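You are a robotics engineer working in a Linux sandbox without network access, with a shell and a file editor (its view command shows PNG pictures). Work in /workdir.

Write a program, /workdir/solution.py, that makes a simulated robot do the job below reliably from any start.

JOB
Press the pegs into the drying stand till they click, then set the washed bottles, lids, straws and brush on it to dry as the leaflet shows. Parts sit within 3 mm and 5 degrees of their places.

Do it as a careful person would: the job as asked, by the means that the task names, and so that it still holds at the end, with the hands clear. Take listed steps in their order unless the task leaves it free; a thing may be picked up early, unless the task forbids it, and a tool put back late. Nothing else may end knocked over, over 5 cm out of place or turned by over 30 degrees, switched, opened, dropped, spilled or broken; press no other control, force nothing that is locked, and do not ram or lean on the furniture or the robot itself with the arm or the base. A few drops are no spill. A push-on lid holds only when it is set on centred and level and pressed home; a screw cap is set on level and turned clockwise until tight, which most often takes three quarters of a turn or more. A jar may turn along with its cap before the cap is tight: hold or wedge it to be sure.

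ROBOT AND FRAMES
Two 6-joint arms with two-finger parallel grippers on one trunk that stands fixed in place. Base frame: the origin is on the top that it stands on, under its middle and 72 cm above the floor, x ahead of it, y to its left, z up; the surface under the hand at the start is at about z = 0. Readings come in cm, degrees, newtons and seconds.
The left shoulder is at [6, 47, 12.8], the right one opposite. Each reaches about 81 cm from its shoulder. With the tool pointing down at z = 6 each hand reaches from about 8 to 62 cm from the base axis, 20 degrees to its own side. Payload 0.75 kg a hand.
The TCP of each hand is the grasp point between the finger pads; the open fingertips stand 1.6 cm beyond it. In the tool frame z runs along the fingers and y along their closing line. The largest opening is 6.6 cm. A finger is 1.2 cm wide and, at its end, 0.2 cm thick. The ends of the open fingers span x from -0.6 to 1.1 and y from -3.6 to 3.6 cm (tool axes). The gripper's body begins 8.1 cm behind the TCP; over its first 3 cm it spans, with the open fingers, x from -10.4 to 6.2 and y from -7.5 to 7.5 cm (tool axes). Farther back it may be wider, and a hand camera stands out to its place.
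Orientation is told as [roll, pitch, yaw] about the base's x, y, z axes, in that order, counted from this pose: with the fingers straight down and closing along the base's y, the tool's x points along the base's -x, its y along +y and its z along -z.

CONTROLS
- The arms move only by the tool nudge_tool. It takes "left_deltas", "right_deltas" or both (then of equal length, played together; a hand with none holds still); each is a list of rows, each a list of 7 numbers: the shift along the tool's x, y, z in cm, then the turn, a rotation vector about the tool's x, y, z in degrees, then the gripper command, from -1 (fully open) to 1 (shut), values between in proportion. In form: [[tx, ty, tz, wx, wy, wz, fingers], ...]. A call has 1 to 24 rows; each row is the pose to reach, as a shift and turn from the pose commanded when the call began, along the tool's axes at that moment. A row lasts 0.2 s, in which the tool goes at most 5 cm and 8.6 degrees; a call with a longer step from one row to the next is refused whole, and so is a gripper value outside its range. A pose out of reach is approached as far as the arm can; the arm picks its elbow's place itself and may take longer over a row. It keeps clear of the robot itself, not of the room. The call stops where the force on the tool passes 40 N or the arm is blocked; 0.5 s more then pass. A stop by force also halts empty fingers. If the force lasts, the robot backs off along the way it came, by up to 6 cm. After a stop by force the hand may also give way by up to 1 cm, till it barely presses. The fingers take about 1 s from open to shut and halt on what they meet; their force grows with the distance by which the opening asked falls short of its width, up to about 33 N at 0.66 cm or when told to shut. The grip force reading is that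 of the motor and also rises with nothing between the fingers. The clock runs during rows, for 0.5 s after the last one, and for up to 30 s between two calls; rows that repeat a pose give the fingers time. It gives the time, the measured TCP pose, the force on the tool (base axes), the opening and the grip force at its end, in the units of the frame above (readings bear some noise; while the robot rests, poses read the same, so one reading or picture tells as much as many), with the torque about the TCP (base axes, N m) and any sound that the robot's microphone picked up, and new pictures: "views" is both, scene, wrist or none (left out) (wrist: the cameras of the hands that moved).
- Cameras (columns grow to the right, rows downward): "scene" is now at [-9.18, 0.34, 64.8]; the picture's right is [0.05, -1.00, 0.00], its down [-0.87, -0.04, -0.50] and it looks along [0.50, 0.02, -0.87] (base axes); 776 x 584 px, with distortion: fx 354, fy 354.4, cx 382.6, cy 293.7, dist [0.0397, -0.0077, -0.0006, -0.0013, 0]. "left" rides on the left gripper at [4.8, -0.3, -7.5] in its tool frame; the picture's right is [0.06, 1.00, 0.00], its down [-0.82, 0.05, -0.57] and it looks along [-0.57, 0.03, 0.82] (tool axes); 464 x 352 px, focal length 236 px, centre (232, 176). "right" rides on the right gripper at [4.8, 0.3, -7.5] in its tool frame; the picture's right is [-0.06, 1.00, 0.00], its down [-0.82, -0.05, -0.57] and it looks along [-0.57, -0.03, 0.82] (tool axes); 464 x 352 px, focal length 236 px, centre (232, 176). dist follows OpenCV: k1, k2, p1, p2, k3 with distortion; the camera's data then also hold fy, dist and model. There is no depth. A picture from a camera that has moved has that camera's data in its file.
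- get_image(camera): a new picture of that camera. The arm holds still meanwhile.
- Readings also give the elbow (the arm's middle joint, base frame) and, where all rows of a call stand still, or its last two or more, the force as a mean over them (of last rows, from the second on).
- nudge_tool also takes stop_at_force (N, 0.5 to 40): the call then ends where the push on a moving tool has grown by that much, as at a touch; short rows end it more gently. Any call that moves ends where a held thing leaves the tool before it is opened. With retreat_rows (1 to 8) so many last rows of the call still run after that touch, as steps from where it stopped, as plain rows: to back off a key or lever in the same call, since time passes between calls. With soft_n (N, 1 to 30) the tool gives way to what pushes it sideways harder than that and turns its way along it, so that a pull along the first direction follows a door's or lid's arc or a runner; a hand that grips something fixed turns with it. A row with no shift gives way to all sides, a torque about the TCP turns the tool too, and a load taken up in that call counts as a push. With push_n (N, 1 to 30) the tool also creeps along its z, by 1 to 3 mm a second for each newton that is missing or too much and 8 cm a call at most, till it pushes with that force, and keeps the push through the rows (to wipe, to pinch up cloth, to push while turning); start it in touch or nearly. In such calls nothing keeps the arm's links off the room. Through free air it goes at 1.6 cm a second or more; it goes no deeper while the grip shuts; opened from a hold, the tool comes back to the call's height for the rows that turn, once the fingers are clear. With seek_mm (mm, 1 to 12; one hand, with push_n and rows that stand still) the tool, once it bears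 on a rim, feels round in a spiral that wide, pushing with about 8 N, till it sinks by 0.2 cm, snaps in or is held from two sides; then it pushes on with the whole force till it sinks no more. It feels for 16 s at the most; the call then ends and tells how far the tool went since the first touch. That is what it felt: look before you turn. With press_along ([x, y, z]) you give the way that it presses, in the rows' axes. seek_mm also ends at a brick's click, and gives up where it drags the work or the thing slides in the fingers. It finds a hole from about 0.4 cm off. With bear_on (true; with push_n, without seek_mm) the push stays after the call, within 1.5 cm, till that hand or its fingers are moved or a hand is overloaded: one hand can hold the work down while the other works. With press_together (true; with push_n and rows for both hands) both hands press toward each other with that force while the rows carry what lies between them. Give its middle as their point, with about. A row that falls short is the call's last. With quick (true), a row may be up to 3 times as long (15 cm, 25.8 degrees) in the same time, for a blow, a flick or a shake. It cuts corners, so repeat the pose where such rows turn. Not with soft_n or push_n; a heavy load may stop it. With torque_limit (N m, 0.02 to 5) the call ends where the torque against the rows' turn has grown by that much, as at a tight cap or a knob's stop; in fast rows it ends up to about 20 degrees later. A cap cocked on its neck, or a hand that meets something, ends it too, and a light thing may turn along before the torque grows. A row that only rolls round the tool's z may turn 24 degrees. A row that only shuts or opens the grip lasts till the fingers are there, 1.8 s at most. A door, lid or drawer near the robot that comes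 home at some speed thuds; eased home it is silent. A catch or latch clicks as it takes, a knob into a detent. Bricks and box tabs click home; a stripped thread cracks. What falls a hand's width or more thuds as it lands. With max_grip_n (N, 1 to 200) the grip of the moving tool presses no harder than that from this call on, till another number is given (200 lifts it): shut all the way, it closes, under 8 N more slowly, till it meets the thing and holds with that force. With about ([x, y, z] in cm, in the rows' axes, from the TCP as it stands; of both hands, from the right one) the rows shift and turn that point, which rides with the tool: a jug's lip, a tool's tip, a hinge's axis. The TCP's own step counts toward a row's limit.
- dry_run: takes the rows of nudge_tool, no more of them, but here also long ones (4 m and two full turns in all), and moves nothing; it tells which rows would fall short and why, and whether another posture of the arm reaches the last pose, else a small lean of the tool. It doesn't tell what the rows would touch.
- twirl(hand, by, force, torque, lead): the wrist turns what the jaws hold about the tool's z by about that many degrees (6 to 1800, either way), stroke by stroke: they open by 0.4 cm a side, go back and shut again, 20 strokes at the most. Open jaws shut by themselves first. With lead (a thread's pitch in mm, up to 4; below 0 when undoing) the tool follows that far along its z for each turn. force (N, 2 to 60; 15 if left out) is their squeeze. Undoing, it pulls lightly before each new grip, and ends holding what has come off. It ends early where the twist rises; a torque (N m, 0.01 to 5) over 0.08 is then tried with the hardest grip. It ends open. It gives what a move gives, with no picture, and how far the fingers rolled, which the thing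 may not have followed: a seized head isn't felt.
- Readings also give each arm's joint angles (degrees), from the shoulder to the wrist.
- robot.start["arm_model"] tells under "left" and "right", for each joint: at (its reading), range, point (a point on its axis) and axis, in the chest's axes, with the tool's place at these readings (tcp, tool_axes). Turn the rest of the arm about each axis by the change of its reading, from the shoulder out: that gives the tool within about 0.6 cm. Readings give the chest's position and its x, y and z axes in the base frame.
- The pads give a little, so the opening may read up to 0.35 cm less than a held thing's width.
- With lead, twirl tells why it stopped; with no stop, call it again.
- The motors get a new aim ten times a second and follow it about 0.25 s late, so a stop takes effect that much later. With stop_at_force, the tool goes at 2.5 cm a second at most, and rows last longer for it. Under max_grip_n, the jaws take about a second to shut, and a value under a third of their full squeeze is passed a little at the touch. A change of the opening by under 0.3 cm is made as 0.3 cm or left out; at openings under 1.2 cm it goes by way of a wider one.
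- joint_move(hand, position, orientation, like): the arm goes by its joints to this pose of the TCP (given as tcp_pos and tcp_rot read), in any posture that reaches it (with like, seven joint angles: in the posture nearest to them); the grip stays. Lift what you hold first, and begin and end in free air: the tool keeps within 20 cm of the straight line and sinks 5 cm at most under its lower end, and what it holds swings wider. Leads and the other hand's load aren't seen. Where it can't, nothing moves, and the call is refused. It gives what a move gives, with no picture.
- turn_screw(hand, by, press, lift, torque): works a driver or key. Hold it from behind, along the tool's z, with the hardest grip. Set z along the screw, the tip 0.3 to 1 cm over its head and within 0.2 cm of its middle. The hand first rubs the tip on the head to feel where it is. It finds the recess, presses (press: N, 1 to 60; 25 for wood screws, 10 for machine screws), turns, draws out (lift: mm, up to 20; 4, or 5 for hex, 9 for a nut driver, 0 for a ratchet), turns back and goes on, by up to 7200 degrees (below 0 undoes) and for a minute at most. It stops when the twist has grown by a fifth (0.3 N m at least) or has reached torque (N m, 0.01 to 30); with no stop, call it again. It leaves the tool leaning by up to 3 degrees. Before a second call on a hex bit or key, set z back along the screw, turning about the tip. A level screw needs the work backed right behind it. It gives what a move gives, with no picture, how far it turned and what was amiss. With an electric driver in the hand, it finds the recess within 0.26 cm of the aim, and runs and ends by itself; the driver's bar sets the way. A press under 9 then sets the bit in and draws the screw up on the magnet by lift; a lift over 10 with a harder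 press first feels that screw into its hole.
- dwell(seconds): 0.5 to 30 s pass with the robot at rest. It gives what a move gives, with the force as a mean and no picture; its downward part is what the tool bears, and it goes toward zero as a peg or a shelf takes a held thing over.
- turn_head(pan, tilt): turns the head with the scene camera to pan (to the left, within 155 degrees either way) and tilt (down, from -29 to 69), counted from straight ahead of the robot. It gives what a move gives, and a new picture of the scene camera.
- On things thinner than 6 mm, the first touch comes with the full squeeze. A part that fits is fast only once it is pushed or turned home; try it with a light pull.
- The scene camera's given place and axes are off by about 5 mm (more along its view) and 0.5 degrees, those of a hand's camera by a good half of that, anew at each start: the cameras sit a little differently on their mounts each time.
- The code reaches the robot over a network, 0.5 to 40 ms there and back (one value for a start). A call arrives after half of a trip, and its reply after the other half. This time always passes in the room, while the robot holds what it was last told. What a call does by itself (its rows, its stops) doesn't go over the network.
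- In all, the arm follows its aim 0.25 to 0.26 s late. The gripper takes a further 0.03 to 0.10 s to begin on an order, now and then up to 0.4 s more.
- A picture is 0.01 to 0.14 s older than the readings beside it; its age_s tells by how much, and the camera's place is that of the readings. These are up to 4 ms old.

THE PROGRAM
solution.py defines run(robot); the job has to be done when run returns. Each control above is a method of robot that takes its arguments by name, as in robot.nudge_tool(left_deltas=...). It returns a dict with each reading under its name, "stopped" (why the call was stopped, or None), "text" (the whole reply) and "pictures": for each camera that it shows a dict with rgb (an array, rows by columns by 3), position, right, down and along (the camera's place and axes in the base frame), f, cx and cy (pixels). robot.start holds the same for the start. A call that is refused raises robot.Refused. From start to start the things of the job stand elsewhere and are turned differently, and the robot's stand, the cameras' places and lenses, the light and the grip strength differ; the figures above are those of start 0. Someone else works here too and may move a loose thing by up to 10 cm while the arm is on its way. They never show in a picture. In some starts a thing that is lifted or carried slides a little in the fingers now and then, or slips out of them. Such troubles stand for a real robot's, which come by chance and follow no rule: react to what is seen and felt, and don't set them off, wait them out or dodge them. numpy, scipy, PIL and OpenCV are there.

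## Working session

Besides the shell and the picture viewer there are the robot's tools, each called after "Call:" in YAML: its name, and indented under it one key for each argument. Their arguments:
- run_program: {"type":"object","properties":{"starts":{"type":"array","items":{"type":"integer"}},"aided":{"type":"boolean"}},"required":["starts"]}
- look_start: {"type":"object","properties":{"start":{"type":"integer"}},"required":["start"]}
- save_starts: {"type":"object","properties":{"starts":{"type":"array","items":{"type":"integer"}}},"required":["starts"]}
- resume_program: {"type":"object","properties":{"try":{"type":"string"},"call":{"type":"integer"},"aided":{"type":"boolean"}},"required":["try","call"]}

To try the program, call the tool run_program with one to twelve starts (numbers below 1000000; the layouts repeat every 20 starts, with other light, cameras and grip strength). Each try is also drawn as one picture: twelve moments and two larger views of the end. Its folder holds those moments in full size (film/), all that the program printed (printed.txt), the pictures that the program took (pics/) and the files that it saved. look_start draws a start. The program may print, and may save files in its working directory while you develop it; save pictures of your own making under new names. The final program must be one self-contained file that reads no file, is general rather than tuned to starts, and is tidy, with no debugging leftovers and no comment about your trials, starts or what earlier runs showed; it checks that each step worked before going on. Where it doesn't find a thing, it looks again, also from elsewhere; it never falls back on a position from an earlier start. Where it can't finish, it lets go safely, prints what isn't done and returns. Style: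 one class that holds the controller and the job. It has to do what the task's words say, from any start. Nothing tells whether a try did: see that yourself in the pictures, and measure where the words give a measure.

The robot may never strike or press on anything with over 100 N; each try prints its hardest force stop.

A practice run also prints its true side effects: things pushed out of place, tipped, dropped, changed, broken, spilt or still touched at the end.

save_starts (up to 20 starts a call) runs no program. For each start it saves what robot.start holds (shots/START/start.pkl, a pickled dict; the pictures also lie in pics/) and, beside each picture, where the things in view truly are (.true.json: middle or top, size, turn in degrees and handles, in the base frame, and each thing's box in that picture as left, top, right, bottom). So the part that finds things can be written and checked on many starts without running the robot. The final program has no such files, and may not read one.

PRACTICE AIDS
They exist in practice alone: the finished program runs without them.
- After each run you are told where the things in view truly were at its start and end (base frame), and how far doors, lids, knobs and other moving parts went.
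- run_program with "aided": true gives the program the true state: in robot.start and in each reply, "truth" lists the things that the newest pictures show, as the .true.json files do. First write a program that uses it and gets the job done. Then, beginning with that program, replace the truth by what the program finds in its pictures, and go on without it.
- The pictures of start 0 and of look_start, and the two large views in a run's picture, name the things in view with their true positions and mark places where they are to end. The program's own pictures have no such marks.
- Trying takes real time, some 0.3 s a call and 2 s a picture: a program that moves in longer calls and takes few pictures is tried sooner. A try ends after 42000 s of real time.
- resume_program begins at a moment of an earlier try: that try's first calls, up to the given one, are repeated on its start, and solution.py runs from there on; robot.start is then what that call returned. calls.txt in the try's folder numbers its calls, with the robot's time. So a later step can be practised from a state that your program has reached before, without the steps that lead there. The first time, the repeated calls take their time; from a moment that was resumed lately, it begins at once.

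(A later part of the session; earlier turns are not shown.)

View /workdir/v/m0.png

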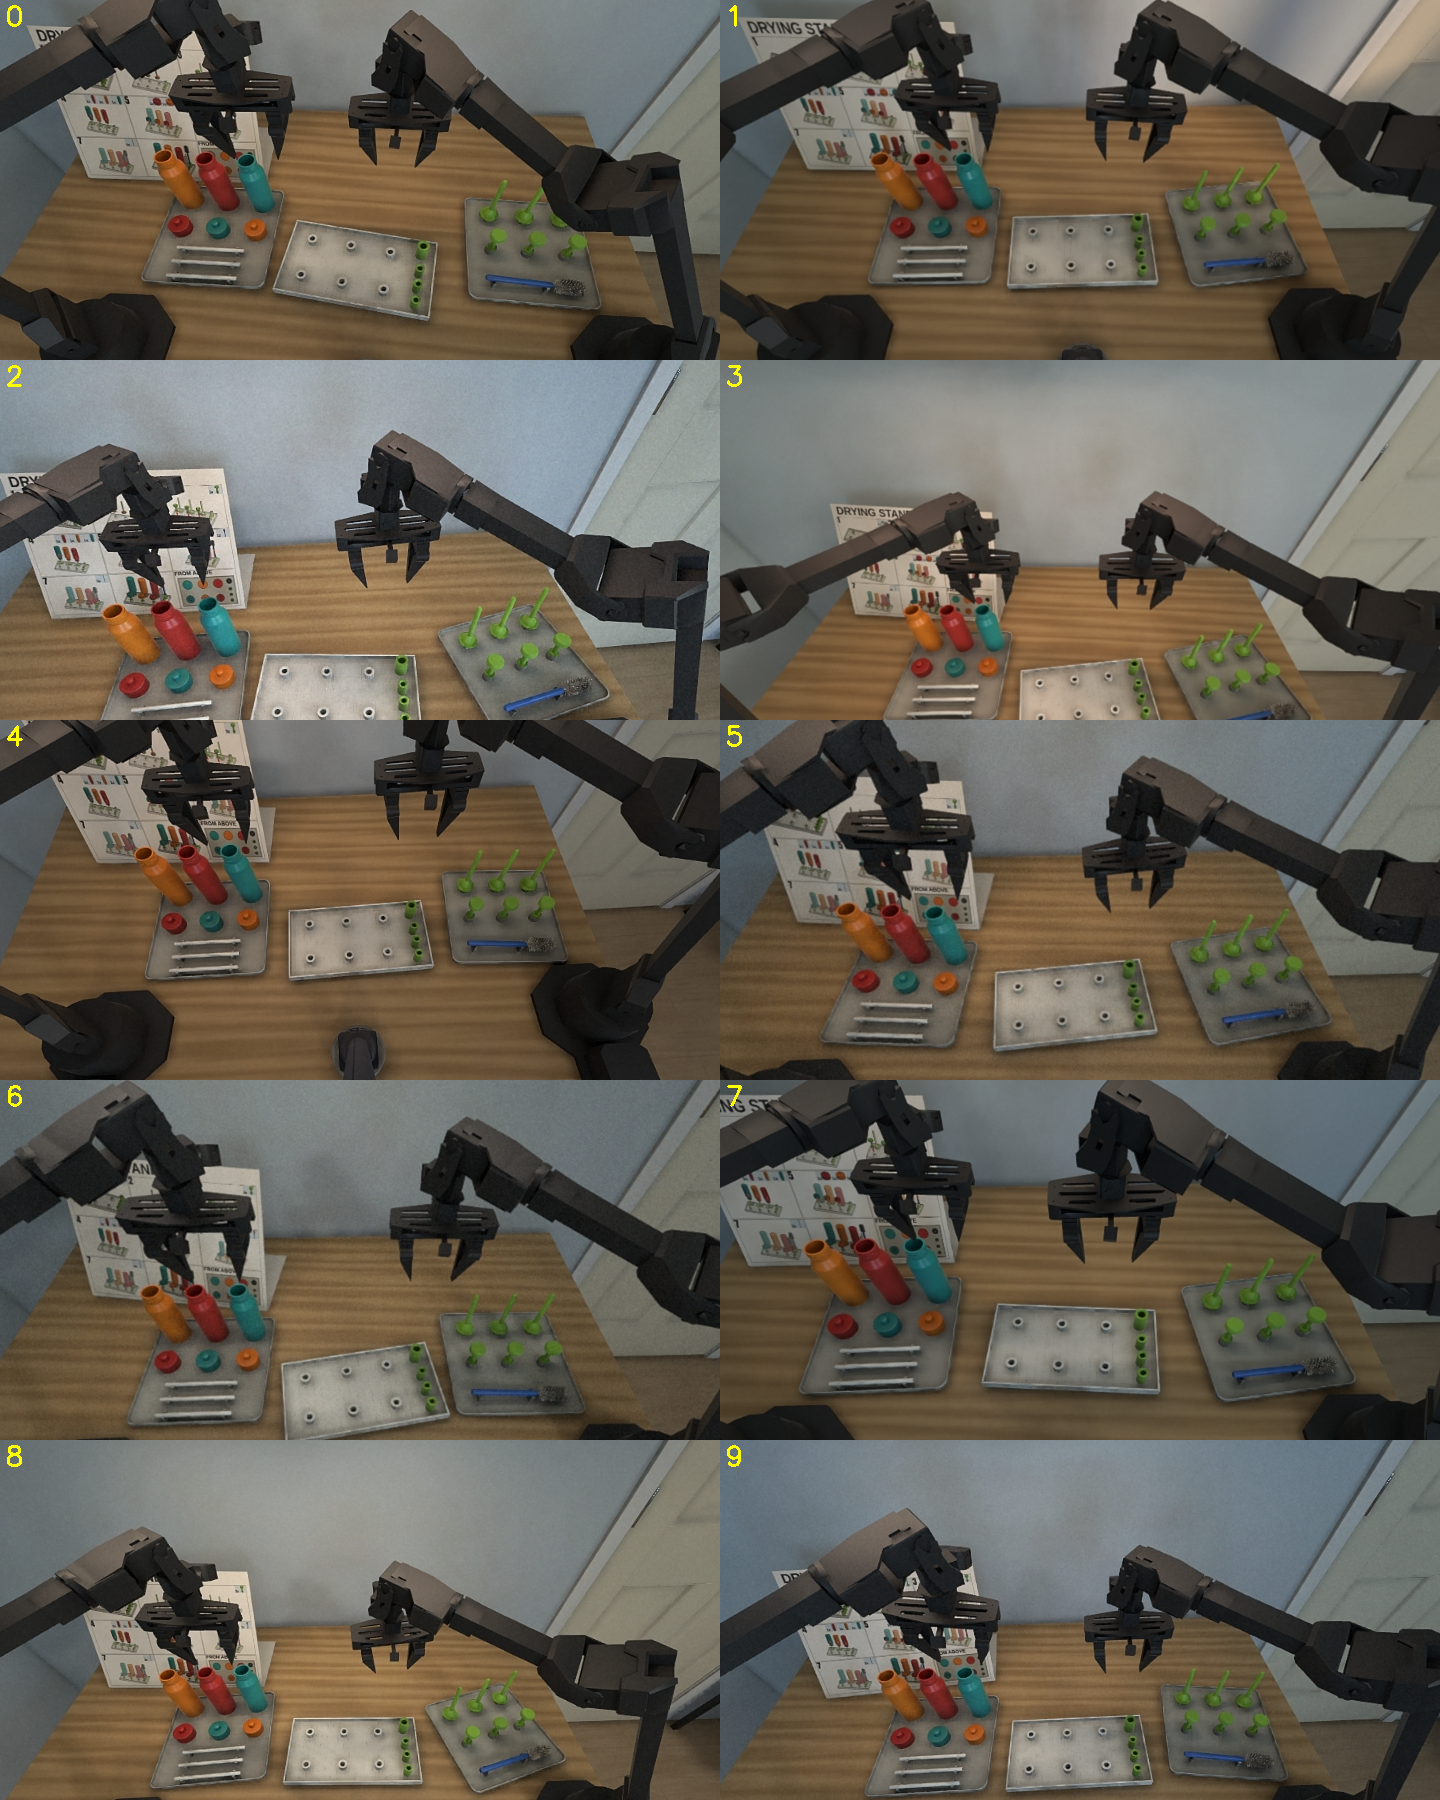

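View /workdir/v/m10.png

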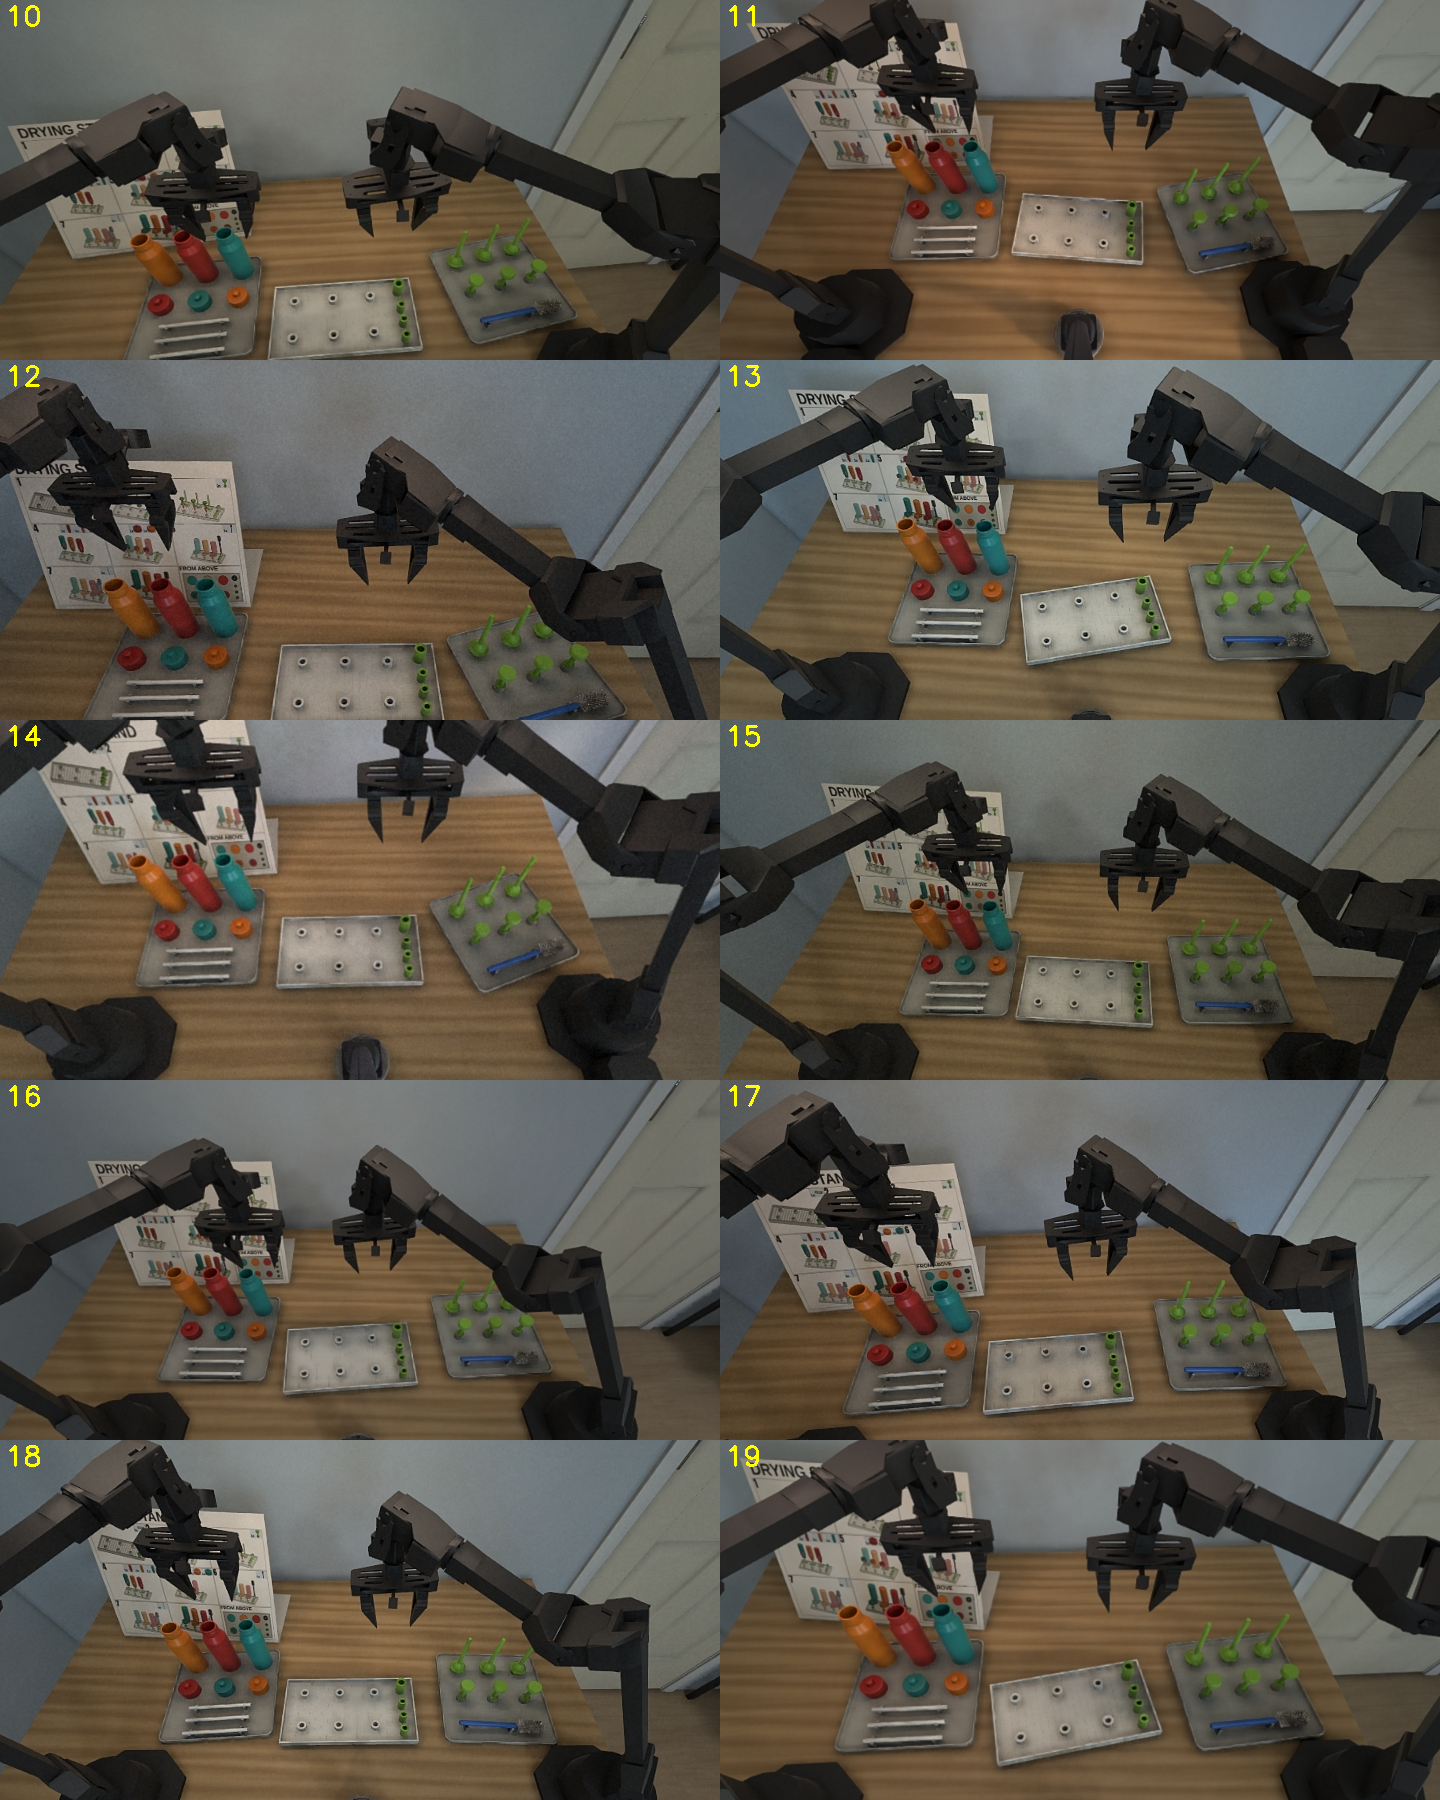

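```bash
cd /workdir; cat > geo.py <<'E'
import numpy as np, cv2, json, pickle
from scipy.spatial.transform import Rotation as Ro
R0=np.diag([-1.,1,-1])
def rpy(r): return Ro.from_euler('xyz',r,degrees=True).as_matrix()@R0
def torpy(R): return Ro.from_matrix(R@R0).as_euler('xyz',degrees=True)
def camR(c): return np.array([c['right'],c['down'],c['along']],float)
def K(c): return np.array([[c['f'],0,c['cx']],[0,c.get('fy',c['f']),c['cy']],[0,0,1.]])
def ray(c,uv):
    p=cv2.undistortPoints(np.array(uv,float).reshape(-1,1,2),K(c),np.array(c.get('dist',[0]*5),float)).reshape(-1,2)
    return np.c_[p,np.ones(len(p))]@camR(c)
def onz(c,uv,z):
    d=ray(c,uv);o=np.array(c['position']);return o+d*((z-o[2])/d[:,2])[:,None]
def proj(c,P):
    q=(np.array(P,float).reshape(-1,3)-c['position'])@camR(c).T
    return cv2.projectPoints(q,np.zeros(3),np.zeros(3),K(c),np.array(c.get('dist',[0]*5),float))[0].reshape(-1,2)
E
python3 -c "
from geo import *
c=pickle.load(open('shots/0/start.pkl','rb'))['pictures']['scene']
print(onz(c,[[108,217],[280,213],[600,152],[650,497],[0,463],[387,430]],0))
d=pickle.load(open('shots/0/start.pkl','rb'))
m=d['arm_model']['left'];p=np.array(m['point']);print(np.diff(p,axis=0),np.linalg.norm(np.diff(p,axis=0),axis=1),np.linalg.norm(p[-1]-m['tcp']))
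for s in range(20):
    d=pickle.load(open(f'shots/{s}/start.pkl','rb'));c=d['pictures']['scene'];print(s,c['position'],c['f'],c['cx'],c['cy'],c['dist'],d['head pan, tilt'],d['pictures']['left']['f'],d['pictures']['right']['f'],d['arm_model']['left']['point'][1],d['chest position'],d['left_tcp_pos'],d['right_tcp_pos'])
"
```

```text
[[ 4.52486976e+01  6.73491174e+01  0.00000000e+00]
 [ 4.89032340e+01  2.79168572e+01  0.00000000e+00]
 [ 7.41506128e+01 -5.37657328e+01  0.00000000e+00]
 [-6.54711507e+00 -4.12812399e+01  0.00000000e+00]
 [-6.48035618e+00  6.18489607e+01  0.00000000e+00]
 [ 8.84297149e-01  6.93173387e-02  0.00000000e+00]]
[[  0.     0.     4.8 ]
 [  0.     0.     0.  ]
 [  5.07  -5.95  29.57]
 [ 12.8  -15.01   3.35]
 [  6.4   -7.5    1.67]
 [ -0.07   0.08 -10.48]] [ 4.8         0.         30.58581861 20.00906295  9.999945   10.48053911] 9.500321047206773
0 [-9.18  0.34 64.8 ] 354.0 382.6 293.7 [ 0.0397 -0.0077 -0.0006 -0.0013  0.    ] [2.8, 60.3] 236.3 236.3 [6.0, 47.0, 0.0] [-0.01, 0.01, 12.82] [30.14, 18.67, 27.4] [35.21, -3.85, 21.15]
1 [-9.4  -0.09 64.61] 329.6 382.6 293.7 [ 0.0397 -0.0077 -0.0006 -0.0013  0.    ] [-0.8, 62.0] 236.3 236.3 [6.0, 47.0, 0.0] [0.0, -0.01, 12.8] [36.82, 20.01, 21.4] [34.35, -8.47, 21.23]
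2 [-8.15 -0.77 66.08] 372.0 382.6 293.7 [ 0.0397 -0.0077 -0.0006 -0.0013  0.    ] [-5.7, 50.5] 236.3 236.3 [6.0, 47.0, 0.0] [-0.0, 0.03, 12.8] [40.28, 25.74, 21.35] [34.4, -8.43, 23.6]
3 [-7.930e+00  2.000e-02  6.634e+01] 295.4 382.6 293.7 [ 0.0397 -0.0077 -0.0006 -0.0013  0.    ] [0.1, 48.6] 236.3 236.3 [6.0, 47.0, 0.0] [-0.01, 0.01, 12.79] [36.86, 19.8, 21.37] [33.74, -10.94, 23.6]
4 [-10.02  -0.34  64.1 ] 313.7 382.6 293.7 [ 0.0397 -0.0077 -0.0006 -0.0013  0.    ] [-3.2, 66.7] 236.3 236.3 [6.0, 47.0, 0.0] [-0.0, 0.01, 12.79] [36.22, 21.0, 21.45] [33.29, -12.12, 23.85]
5 [-8.81 -0.24 65.22] 357.2 382.6 293.7 [ 0.0397 -0.0077 -0.0006 -0.0013  0.    ] [-2.0, 57.0] 236.3 236.3 [6.0, 47.0, 0.0] [0.0, 0.01, 12.83] [30.13, 18.72, 28.5] [33.97, -10.07, 21.22]
6 [-8.49 -0.24 65.59] 360.2 382.6 293.7 [ 0.0397 -0.0077 -0.0006 -0.0013  0.    ] [-1.8, 54.1] 236.3 236.3 [6.0, 47.0, 0.0] [-0.0, -0.01, 12.8] [28.98, 20.52, 29.97] [33.42, -11.8, 24.79]
7 [-9.02 -0.15 64.99] 391.3 382.6 293.7 [ 0.0397 -0.0077 -0.0006 -0.0013  0.    ] [-1.3, 58.8] 236.3 236.3 [6.0, 47.0, 0.0] [0.0, 0.01, 12.8] [35.92, 21.35, 21.45] [28.64, -4.52, 24.15]
8 [-8.29 -0.29 65.85] 300.4 382.6 293.7 [ 0.0397 -0.0077 -0.0006 -0.0013  0.    ] [-2.1, 52.2] 236.3 236.3 [6.0, 47.0, 0.0] [-0.02, 0.01, 12.81] [32.69, 26.16, 26.25] [34.3, -8.43, 21.28]
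9 [-8.28 -0.39 65.87] 316.2 382.6 293.7 [ 0.0397 -0.0077 -0.0006 -0.0013  0.    ] [-2.9, 52.0] 236.3 236.3 [6.0, 47.0, 0.0] [0.0, -0.0, 12.8] [30.09, 18.78, 28.91] [33.95, -9.96, 21.27]
10 [-8.31 -0.83 65.87] 326.9 382.6 293.7 [ 0.0397 -0.0077 -0.0006 -0.0013  0.    ] [-6.2, 52.0] 236.3 236.3 [6.0, 47.0, 0.0] [-0.02, -0.01, 12.81] [30.31, 18.35, 24.74] [27.1, -10.31, 26.52]
11 [-9.85 -0.23 64.23] 288.7 382.6 293.7 [ 0.0397 -0.0077 -0.0006 -0.0013  0.    ] [-2.1, 65.5] 236.3 236.3 [6.0, 47.0, 0.0] [-0.0, 0.0, 12.81] [38.11, 25.05, 21.42] [33.87, -10.41, 21.28]
12 [-8.29 -0.09 65.84] 374.8 382.6 293.7 [ 0.0397 -0.0077 -0.0006 -0.0013  0.    ] [-0.7, 52.2] 236.3 236.3 [6.0, 47.0, 0.0] [-0.0, 0.0, 12.8] [37.67, 33.39, 26.42] [35.14, -4.29, 21.11]
13 [-9.28  0.2  64.74] 322.9 382.6 293.7 [ 0.0397 -0.0077 -0.0006 -0.0013  0.    ] [1.7, 61.0] 236.3 236.3 [6.0, 47.0, 0.0] [-0.01, -0.0, 12.79] [38.66, 23.95, 21.42] [27.91, -7.9, 25.68]
14 [-9.89 -0.32 64.19] 319.9 382.6 293.7 [ 0.0397 -0.0077 -0.0006 -0.0013  0.    ] [-2.9, 65.8] 236.3 236.3 [6.0, 47.0, 0.0] [-0.01, -0.01, 12.78] [30.28, 18.41, 29.17] [34.32, -8.69, 24.0]
15 [-9.    0.21 65.01] 303.3 382.6 293.7 [ 0.0397 -0.0077 -0.0006 -0.0013  0.    ] [1.7, 58.7] 236.3 236.3 [6.0, 47.0, 0.0] [0.0, 0.01, 12.8] [38.1, 22.59, 21.44] [34.39, -8.3, 21.29]
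16 [-8.98 -0.22 65.03] 290.7 382.6 293.7 [ 0.0397 -0.0077 -0.0006 -0.0013  0.    ] [-1.8, 58.5] 236.3 236.3 [6.0, 47.0, 0.0] [0.02, -0.01, 12.8] [36.64, 20.21, 21.36] [35.17, -4.27, 21.09]
17 [-8.71 -0.58 65.35] 321.1 382.6 293.7 [ 0.0397 -0.0077 -0.0006 -0.0013  0.    ] [-4.6, 55.9] 236.3 236.3 [6.0, 47.0, 0.0] [-0.01, 0.01, 12.79] [33.82, 24.75, 27.78] [35.07, -4.91, 21.15]
18 [-9.03 -0.08 64.97] 307.0 382.6 293.7 [ 0.0397 -0.0077 -0.0006 -0.0013  0.    ] [-0.6, 58.9] 236.3 236.3 [6.0, 47.0, 0.0] [-0.01, -0.01, 12.79] [36.84, 26.85, 26.41] [34.92, -5.81, 21.13]
19 [-9.11 -0.36 64.91] 363.0 382.6 293.7 [ 0.0397 -0.0077 -0.0006 -0.0013  0.    ] [-3.1, 59.5] 236.3 236.3 [6.0, 47.0, 0.0] [0.0, -0.02, 12.8] [37.74, 18.07, 21.34] [33.76, -10.51, 21.26]
```

```bash
cd /workdir; cat > solution.py <<'E'
import numpy as np, pickle, os, sys
from scipy.spatial.transform import Rotation as Ro
R0=np.diag([-1.,1,-1])
def rpy(r): return Ro.from_euler('xyz',r,degrees=True).as_matrix()@R0
def run(robot):
    print(os.getcwd(), os.path.exists('/workdir/geo.py'), os.listdir('.'), [a for a in dir(robot) if a[0]!='_'])
    st={'r':robot.start}
    log=[]
    def move(h,p,R,g=-1,views='none'):
        r=st['r']
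        p0=np.array(r[h+'_tcp_pos']);Rm=rpy(r[h+'_tcp_rot'])
        d=Rm.T@(np.array(p)-p0);w=Ro.from_matrix(Rm.T@R).as_rotvec(degrees=True)
        n=int(max(np.linalg.norm(d)/3,np.linalg.norm(w)/7))+1
        rows=[list(d*(i+1)/n)+list(w*(i+1)/n)+[g] for i in range(n)]
        r=robot.nudge_tool(**{h+'_deltas':rows},views=views)
        st['r']=r;log.append(r)
        print(h,p,r[h+'_tcp_pos'],r[h+'_tcp_rot'],r[h+'_wrist_force'],r['stopped'],r['clock'])
        return r
    r=move('left',[32,30,32],rpy([0,-20,0]))
    print(r['text']); print(r.keys())
    for z,pt in((31,-50),(23,-45),(21,-15)):
        for y in ((34,46,58) if z!=23 else (58,46,34)):
            move('left',[37 if z>22 else 39,y,z],rpy([0,pt,0]),views='wrist')
    move('left',[30,45,30],rpy([0,0,0]))
    move('left',[20,62,25],rpy([0,0,0]))
    move('right',[24,0,12],rpy([0,0,0]),views='wrist')
    move('right',[32,0,20],rpy([0,20,0]),views='wrist')
    move('right',[30,-20,25],rpy([0,20,0]))
    move('right',[30,-32,20],rpy([0,20,0]),views='wrist')
    move('right',[20,-60,25],rpy([0,0,0]))
    r=robot.turn_head(pan=30,tilt=45);log.append(r)
    r=robot.turn_head(pan=0,tilt=62);log.append(r)
    pickle.dump(log,open('log.pkl','wb'))
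E
```

```text
(no output)
```

Call:
run_program:
  starts: [0]
  aided: true

```text
start 0: the program ran to its end; ended at 30 s after 19 calls; force stops 0; side effects: none; picture: runs/003_start0/film.png
truly, at the start (base frame, cm): drying stand base middle [24.2, 2.9, 2.4], turned -98.0 degrees; teal open bottle middle [39.7, 25.5, 7.4], turned -1.0 degrees; teal bottle lid middle [32.0, 33.9, 2.1], turned -1.0 degrees; thick straw middle [20.2, 34.0, 1.8], turned -1.0 degrees; orange open bottle middle [40.0, 41.9, 7.4], turned -1.0 degrees; orange bottle lid middle [31.9, 25.7, 2.1], turned -1.0 degrees; thick straw middle [23.4, 34.0, 1.8], turned -1.0 degrees; red open bottle middle [39.8, 33.7, 7.4], turned -1.0 degrees; red bottle lid middle [32.2, 42.1, 2.1], turned -1.0 degrees; thick straw middle [26.6, 33.9, 1.8], turned -1.0 degrees; small brush middle [21.5, -31.6, 2.5], turned 86.0 degrees; tall peg middle [38.2, -25.1, 6.6], turned -3.0 degrees; mushroom peg middle [29.7, -24.7, 3.7], turned -3.0 degrees; tall peg middle [37.8, -32.6, 6.6], turned -3.0 degrees; mushroom peg middle [29.3, -32.1, 3.7], turned -3.0 degrees; tall peg middle [37.4, -40.1, 6.6], turned -3.0 degrees
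truly, at the end (base frame, cm): drying stand base middle [24.2, 2.9, 2.4], turned -98.0 degrees; teal open bottle middle [39.7, 25.5, 7.4], turned -1.0 degrees; teal bottle lid middle [32.0, 33.9, 2.1], turned -1.0 degrees; thick straw middle [20.2, 34.0, 1.8], turned -1.0 degrees; orange open bottle middle [40.0, 41.9, 7.4], turned -1.0 degrees; orange bottle lid middle [31.9, 25.7, 2.1], turned -1.0 degrees; thick straw middle [23.4, 34.0, 1.8], turned -1.0 degrees; red open bottle middle [39.8, 33.7, 7.4], turned -1.0 degrees; red bottle lid middle [32.2, 42.1, 2.1], turned -1.0 degrees; thick straw middle [26.6, 33.9, 1.8], turned -1.0 degrees; small brush middle [21.5, -31.6, 2.5], turned 86.0 degrees; tall peg middle [38.2, -25.1, 6.6], turned -3.0 degrees; mushroom peg middle [29.7, -24.7, 3.7], turned -3.0 degrees; tall peg middle [37.8, -32.6, 6.6], turned -3.0 degrees; mushroom peg middle [29.3, -32.1, 3.7], turned -3.0 degrees; tall peg middle [37.4, -40.1, 6.6], turned -3.0 degrees
[3.7, -3.8, 4.5]
left_ft_torque: [0.07, 0.18, 0.05]
left_grip_width: 6.59
left_grasp_force: 0.1
left_joint angles: [41.7, -16.7, 0.0, 92.6, -12.7, 89.8, 39.9]
left_elbow: [3.81, 48.9, 43.31]
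right_tcp_pos: [35.22, -3.87, 21.17]
right_tcp_rot: [-0.7, 0.5, 0.1]
right_wrist_force: [-3.4, -6.1, -3.6]
right_ft_torque: [0.16, -0.04, 0.02]
right_grip_width: 6.59
right_grasp_force: 0.2
right_joint angles: [55.9, 40.1, 0.0, 31.9, 0.0, 108.8, 55.7]
right_elbow: [19.4, -27.19, 31.9]
left joints allow a turn about the tool's z of: [210.0, -130.0]
chest position: [-0.01, 0.01, 12.82]
chest axes: [[1.0, 0.0, 0.0], [0.0, 1.0, 0.0], [0.0, 0.0, 1.0]]
head pan, tilt: [2.8, 60.3]
dict_keys(['stopped', 'text', 'clock', 'left_tcp_pos', 'left_tcp_rot', 'left_wrist_force', 'left_ft_torque', 'left_grip_width', 'left_grasp_force', 'left_joint angles', 'left_elbow', 'right_tcp_pos', 'right_tcp_rot', 'right_wrist_force', 'right_ft_torque', 'right_grip_width', 'right_grasp_force', 'right_joint angles', 'right_elbow', "left joints allow a turn about the tool's z of", 'chest position', 'chest axes', 'head pan, tilt', 'truth', 'pictures'])
left [37, 34, 31] [37.06, 34.12, 31.19] [-0.6, -50.1, 0.5] [3.9, -3.7, 4.0] None 3.3
left [37, 46, 31] [37.05, 46.15, 30.91] [-0.9, -50.2, 0.7] [5.3, -1.3, 4.1] None 4.6
left [37, 58, 31] [36.55, 57.95, 31.02] [-0.5, -50.8, 0.4] [-2.9, -2.9, -4.6] None 6.0
left [37, 58, 23] [37.06, 58.27, 23.65] [0.4, -45.6, -0.1] [-1.6, 0.8, 3.4] None 7.1
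left [37, 46, 23] [37.19, 46.14, 22.34] [-0.4, -43.8, 0.5] [5.1, 0.3, 2.5] None 8.7
left [37, 34, 23] [36.51, 34.08, 23.06] [0.2, -45.4, -0.2] [-3.1, 3.2, -2.9] None 10.2
left [39, 34, 21] [39.07, 33.78, 21.11] [0.2, -15.7, -0.6] [-4.5, 2.9, -3.9] None 11.7
left [39, 46, 21] [39.48, 45.81, 20.52] [0.0, -13.6, 0.2] [6.6, -1.2, 1.9] None 13.3
left [39, 58, 21] [38.46, 58.02, 21.44] [0.0, -15.8, 0.1] [-5.2, -2.9, -3.1] None 14.8
left [30, 45, 30] [30.58, 45.44, 29.28] [-0.2, 1.1, -0.1] [0.4, 0.4, -4.1] None 16.6
left [20, 62, 25] [19.76, 61.57, 25.66] [-0.3, -1.1, 0.1] [0.7, 0.9, 3.4] None 18.5
right [24, 0, 12] [24.15, 0.07, 10.82] [-1.4, 0.5, 0.2] [4.3, 11.3, -0.3] None 20.0
right [32, 0, 20] [30.05, -0.39, 19.76] [1.8, 15.1, 0.7] [-3.1, -4.7, -1.4] None 21.6
right [30, -20, 25] [30.12, -19.56, 24.14] [-0.6, 20.7, -0.5] [5.7, 6.4, 2.2] None 23.6
right [30, -32, 20] [29.97, -32.17, 20.31] [0.4, 20.5, 0.0] [6.6, 3.5, 1.7] None 25.2
right [20, -60, 25] [19.64, -60.01, 24.65] [1.4, -0.8, 0.4] [-2.1, 2.6, -3.4] None 27.7
```

```bash
cd /workdir; ls -R runs/003_start0 | head -80; head -8 runs/003_start0/printed.txt; cat runs/003_start0/calls.txt | cut -c1-200
```

```text
runs/003_start0:
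calls.txt
film
film.png
log.pkl
pics
printed.txt
solution.py

runs/003_start0/film:
00_0s.png
01_6s.png
02_6s.png
03_12s.png
04_18s.png
05_18s.png
06_24s.png
07_24s.png
08_29s.png
09_30s.png
10_30s.png
11_30s.png

runs/003_start0/pics:
000_left.json
000_left.png
000_right.json
000_right.png
000_scene.json
000_scene.png
002_left.json
002_left.png
003_left.json
003_left.png
004_left.json
004_left.png
006_left.json
006_left.png
007_left.json
007_left.png
008_left.json
008_left.png
009_left.json
009_left.png
011_left.json
011_left.png
012_left.json
012_left.png
016_right.json
016_right.png
017_right.json
017_right.png
020_right.json
020_right.png
022_scene.json
022_scene.png
023_scene.json
023_scene.png
/workdir/runs/003_start0 True ['.link', 'solution.py', 'printed.txt', 'pics'] ['Refused', 'start']
left [32, 30, 32] [32.07, 29.68, 31.64] [0.4, -19.0, -0.3] [3.7, -3.8, 4.5] None 1.6
clock: 1.6
left_tcp_pos: [32.07, 29.68, 31.64]
left_tcp_rot: [0.4, -19.0, -0.3]
left_wrist_force: [3.7, -3.8, 4.5]
left_ft_torque: [0.07, 0.18, 0.05]
left_grip_width: 6.59
1 1.6 s nudge_tool
2 3.3 s nudge_tool
3 4.6 s nudge_tool
4 6.0 s nudge_tool
5 7.1 s nudge_tool
6 8.7 s nudge_tool
7 10.2 s nudge_tool
8 11.7 s nudge_tool
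9 13.3 s nudge_tool
10 14.8 s nudge_tool
11 16.6 s nudge_tool
12 18.5 s nudge_tool
13 20.0 s nudge_tool
14 21.6 s nudge_tool
15 23.6 s nudge_tool
16 25.2 s nudge_tool
17 27.7 s nudge_tool
18 29.1 s turn_head
19 30.5 s turn_head
```

```bash
cd /workdir; python3 -c "
import cv2,numpy as np
P='runs/003_start0/pics/'
g=lambda n:cv2.resize(cv2.imread(P+n+'.png')[::-1,::-1],None,fx=1.4,fy=1.4,interpolation=cv2.INTER_CUBIC)
m=np.vstack([np.hstack([g(f'{i:03d}_left') for i in r]) for r in ([4,3,2],[6,7,8],[12,11,9])])
cv2.imwrite('v/a.png',m)
"
```

```text
(no output)
```

View /workdir/v/a.png

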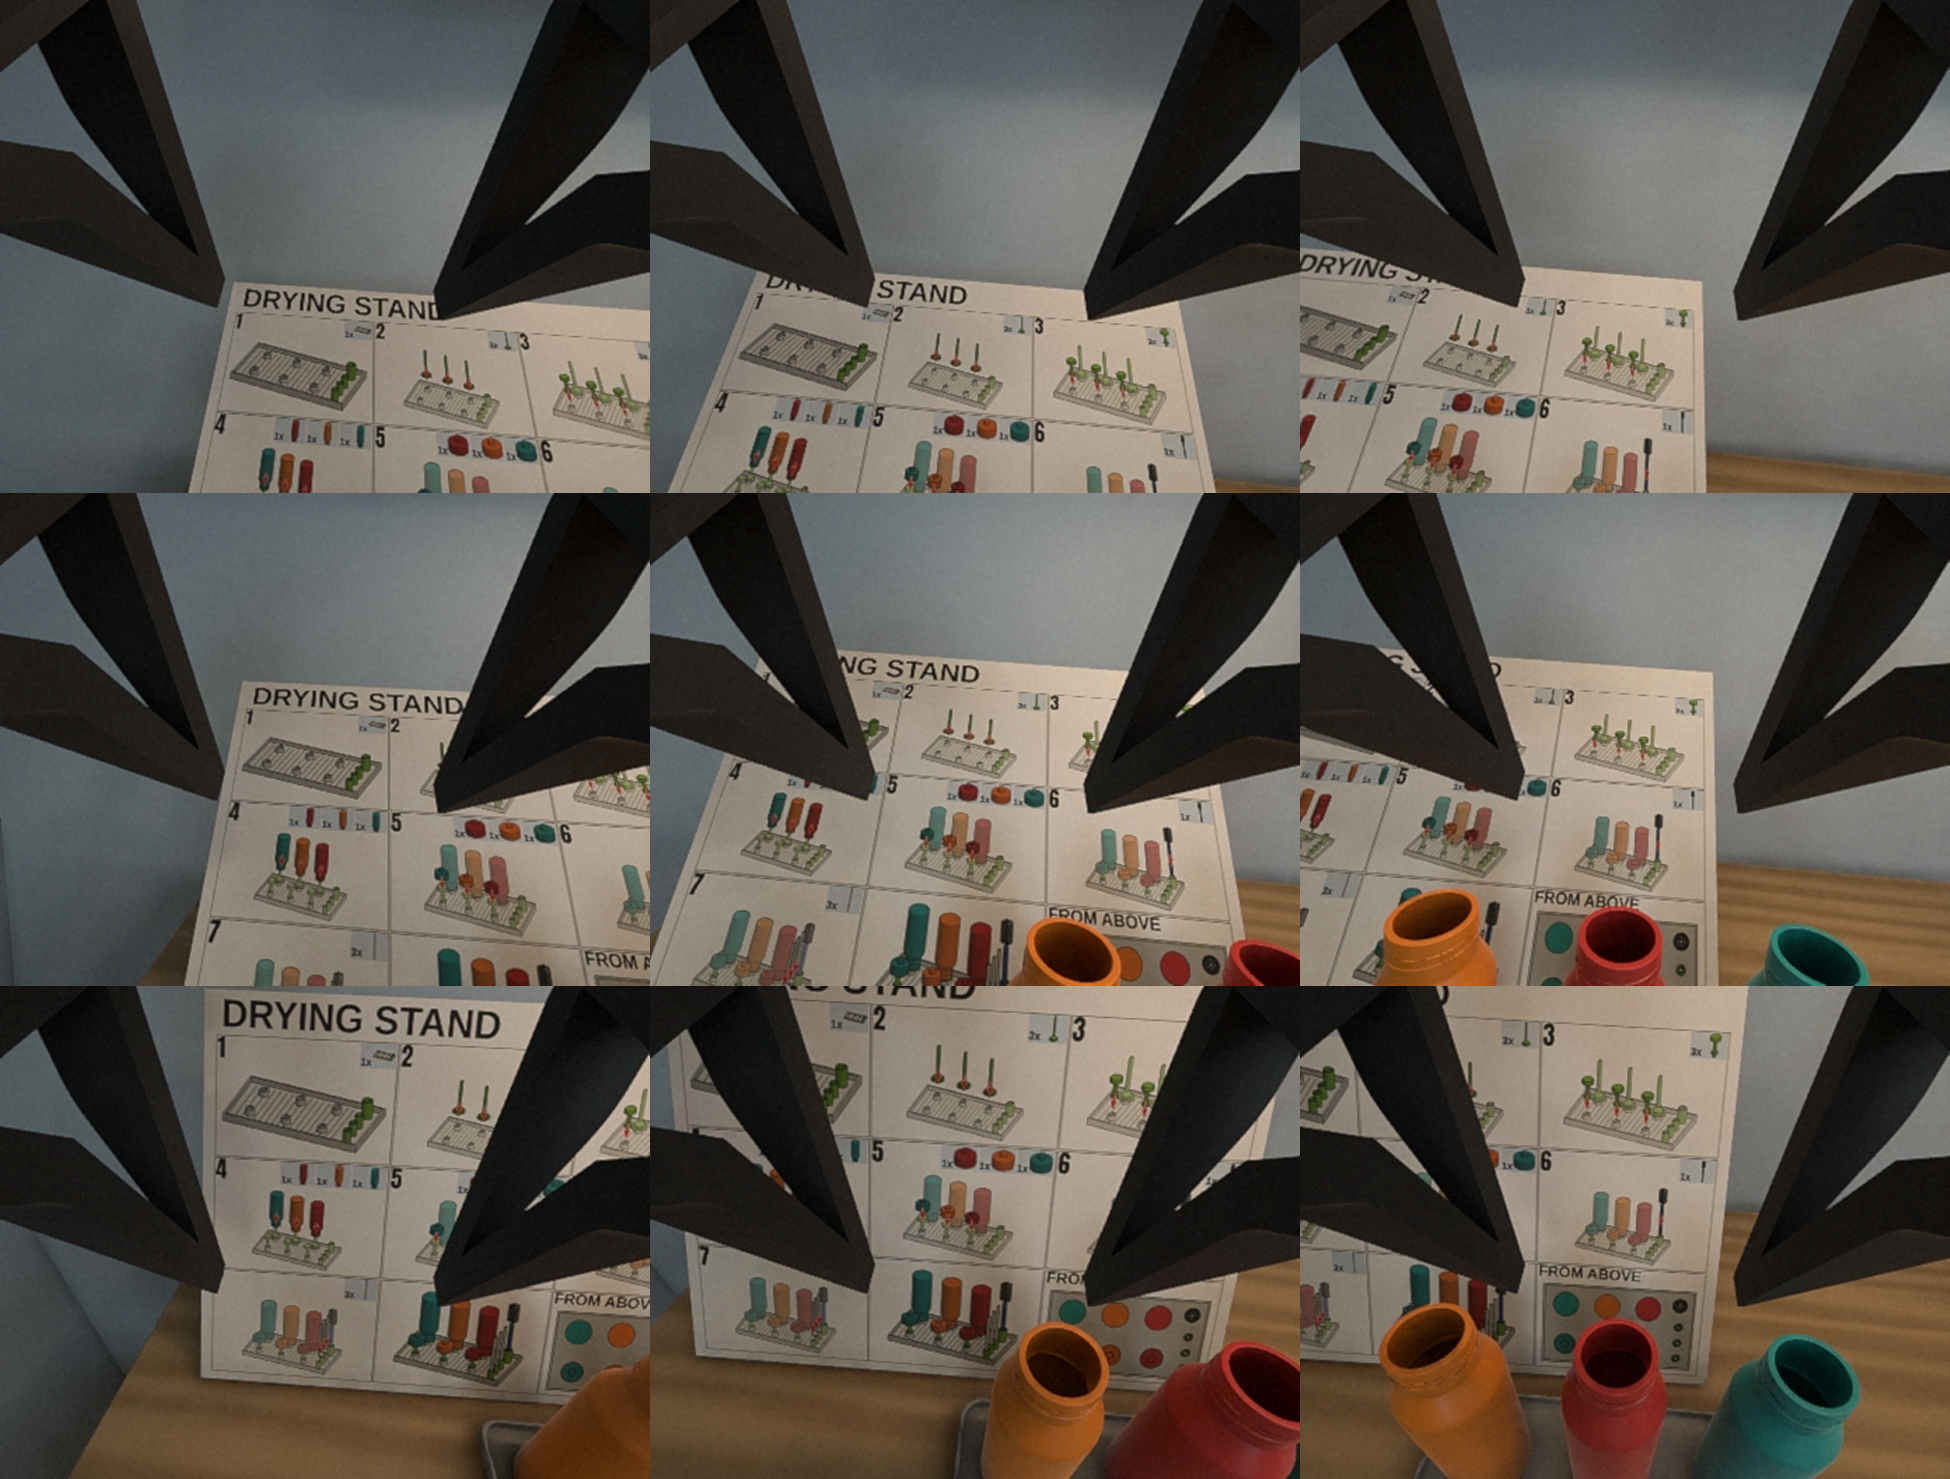

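View /workdir/runs/003_start0/film.png

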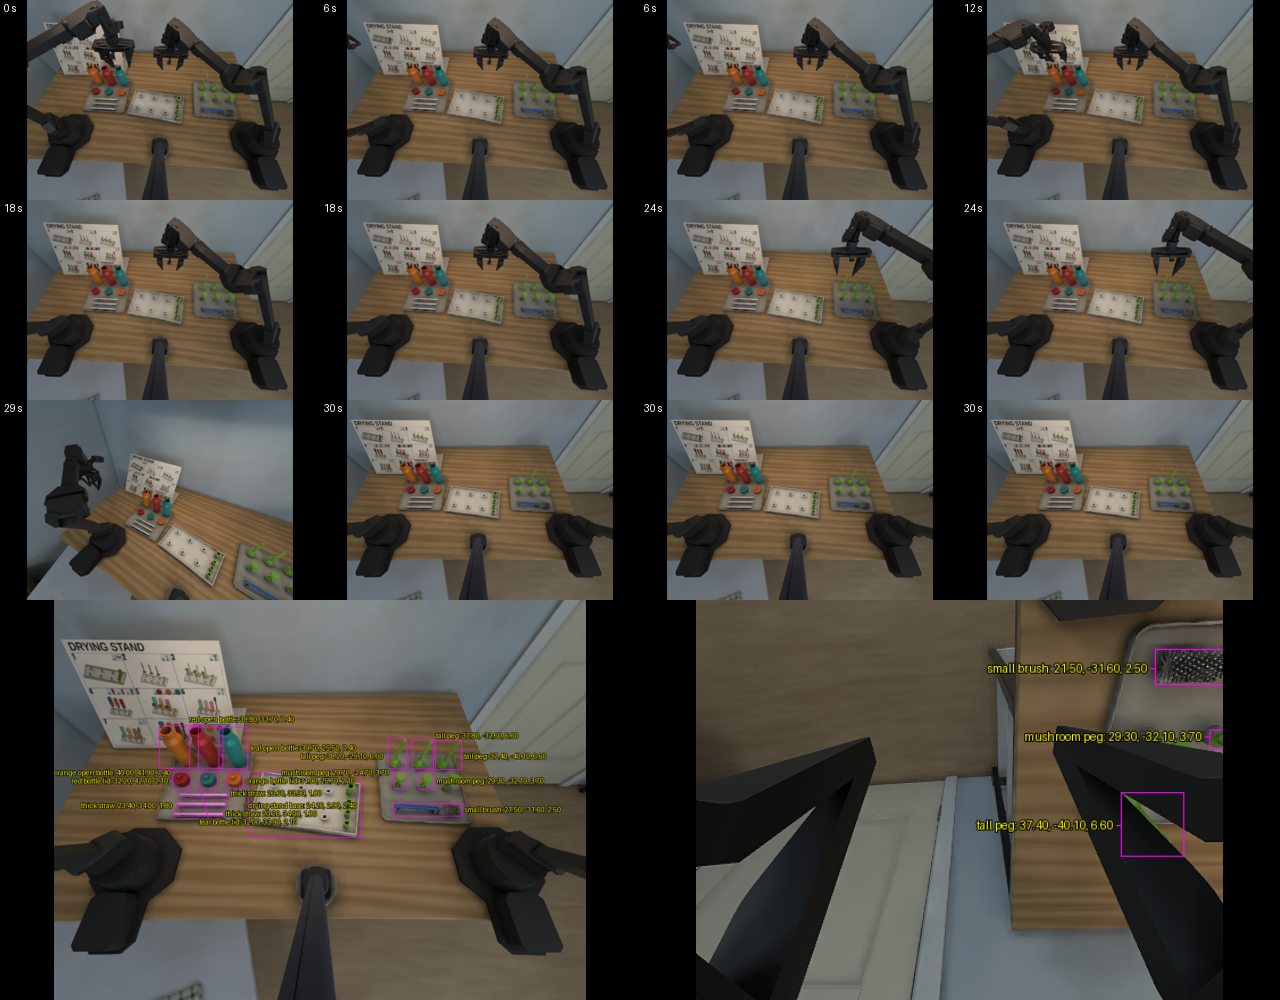

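```bash
cd /workdir; python3 -c "
import cv2,numpy as np
P='runs/003_start0/pics/'
g=lambda n:cv2.resize(cv2.imread(P+n+'.png')[::-1,::-1],None,fx=2,fy=2,interpolation=cv2.INTER_CUBIC)
s=cv2.resize(cv2.imread(P+'023_scene.png')[150:360,140:700],None,fx=1856/560,fy=1856/560,interpolation=cv2.INTER_CUBIC)
m=np.vstack([np.hstack([g('016_right'),g('020_right')]),s])
cv2.imwrite('v/a.png',np.clip(m*1.3,0,255).astype('uint8'))
a=cv2.imread(P+'012_left.png')[::-1,::-1][190:300,160:420];b=cv2.imread(P+'009_left.png')[::-1,::-1][100:290,160:310]
a=cv2.resize(a,None,fx=5,fy=5,interpolation=cv2.INTER_CUBIC);b=cv2.resize(b,(int(150*550/190),550),interpolation=cv2.INTER_CUBIC)
cv2.imwrite('v/b.png',np.clip(np.hstack([a,b])*1.4,0,255).astype('uint8'))
"
```

```text
(no output)
```

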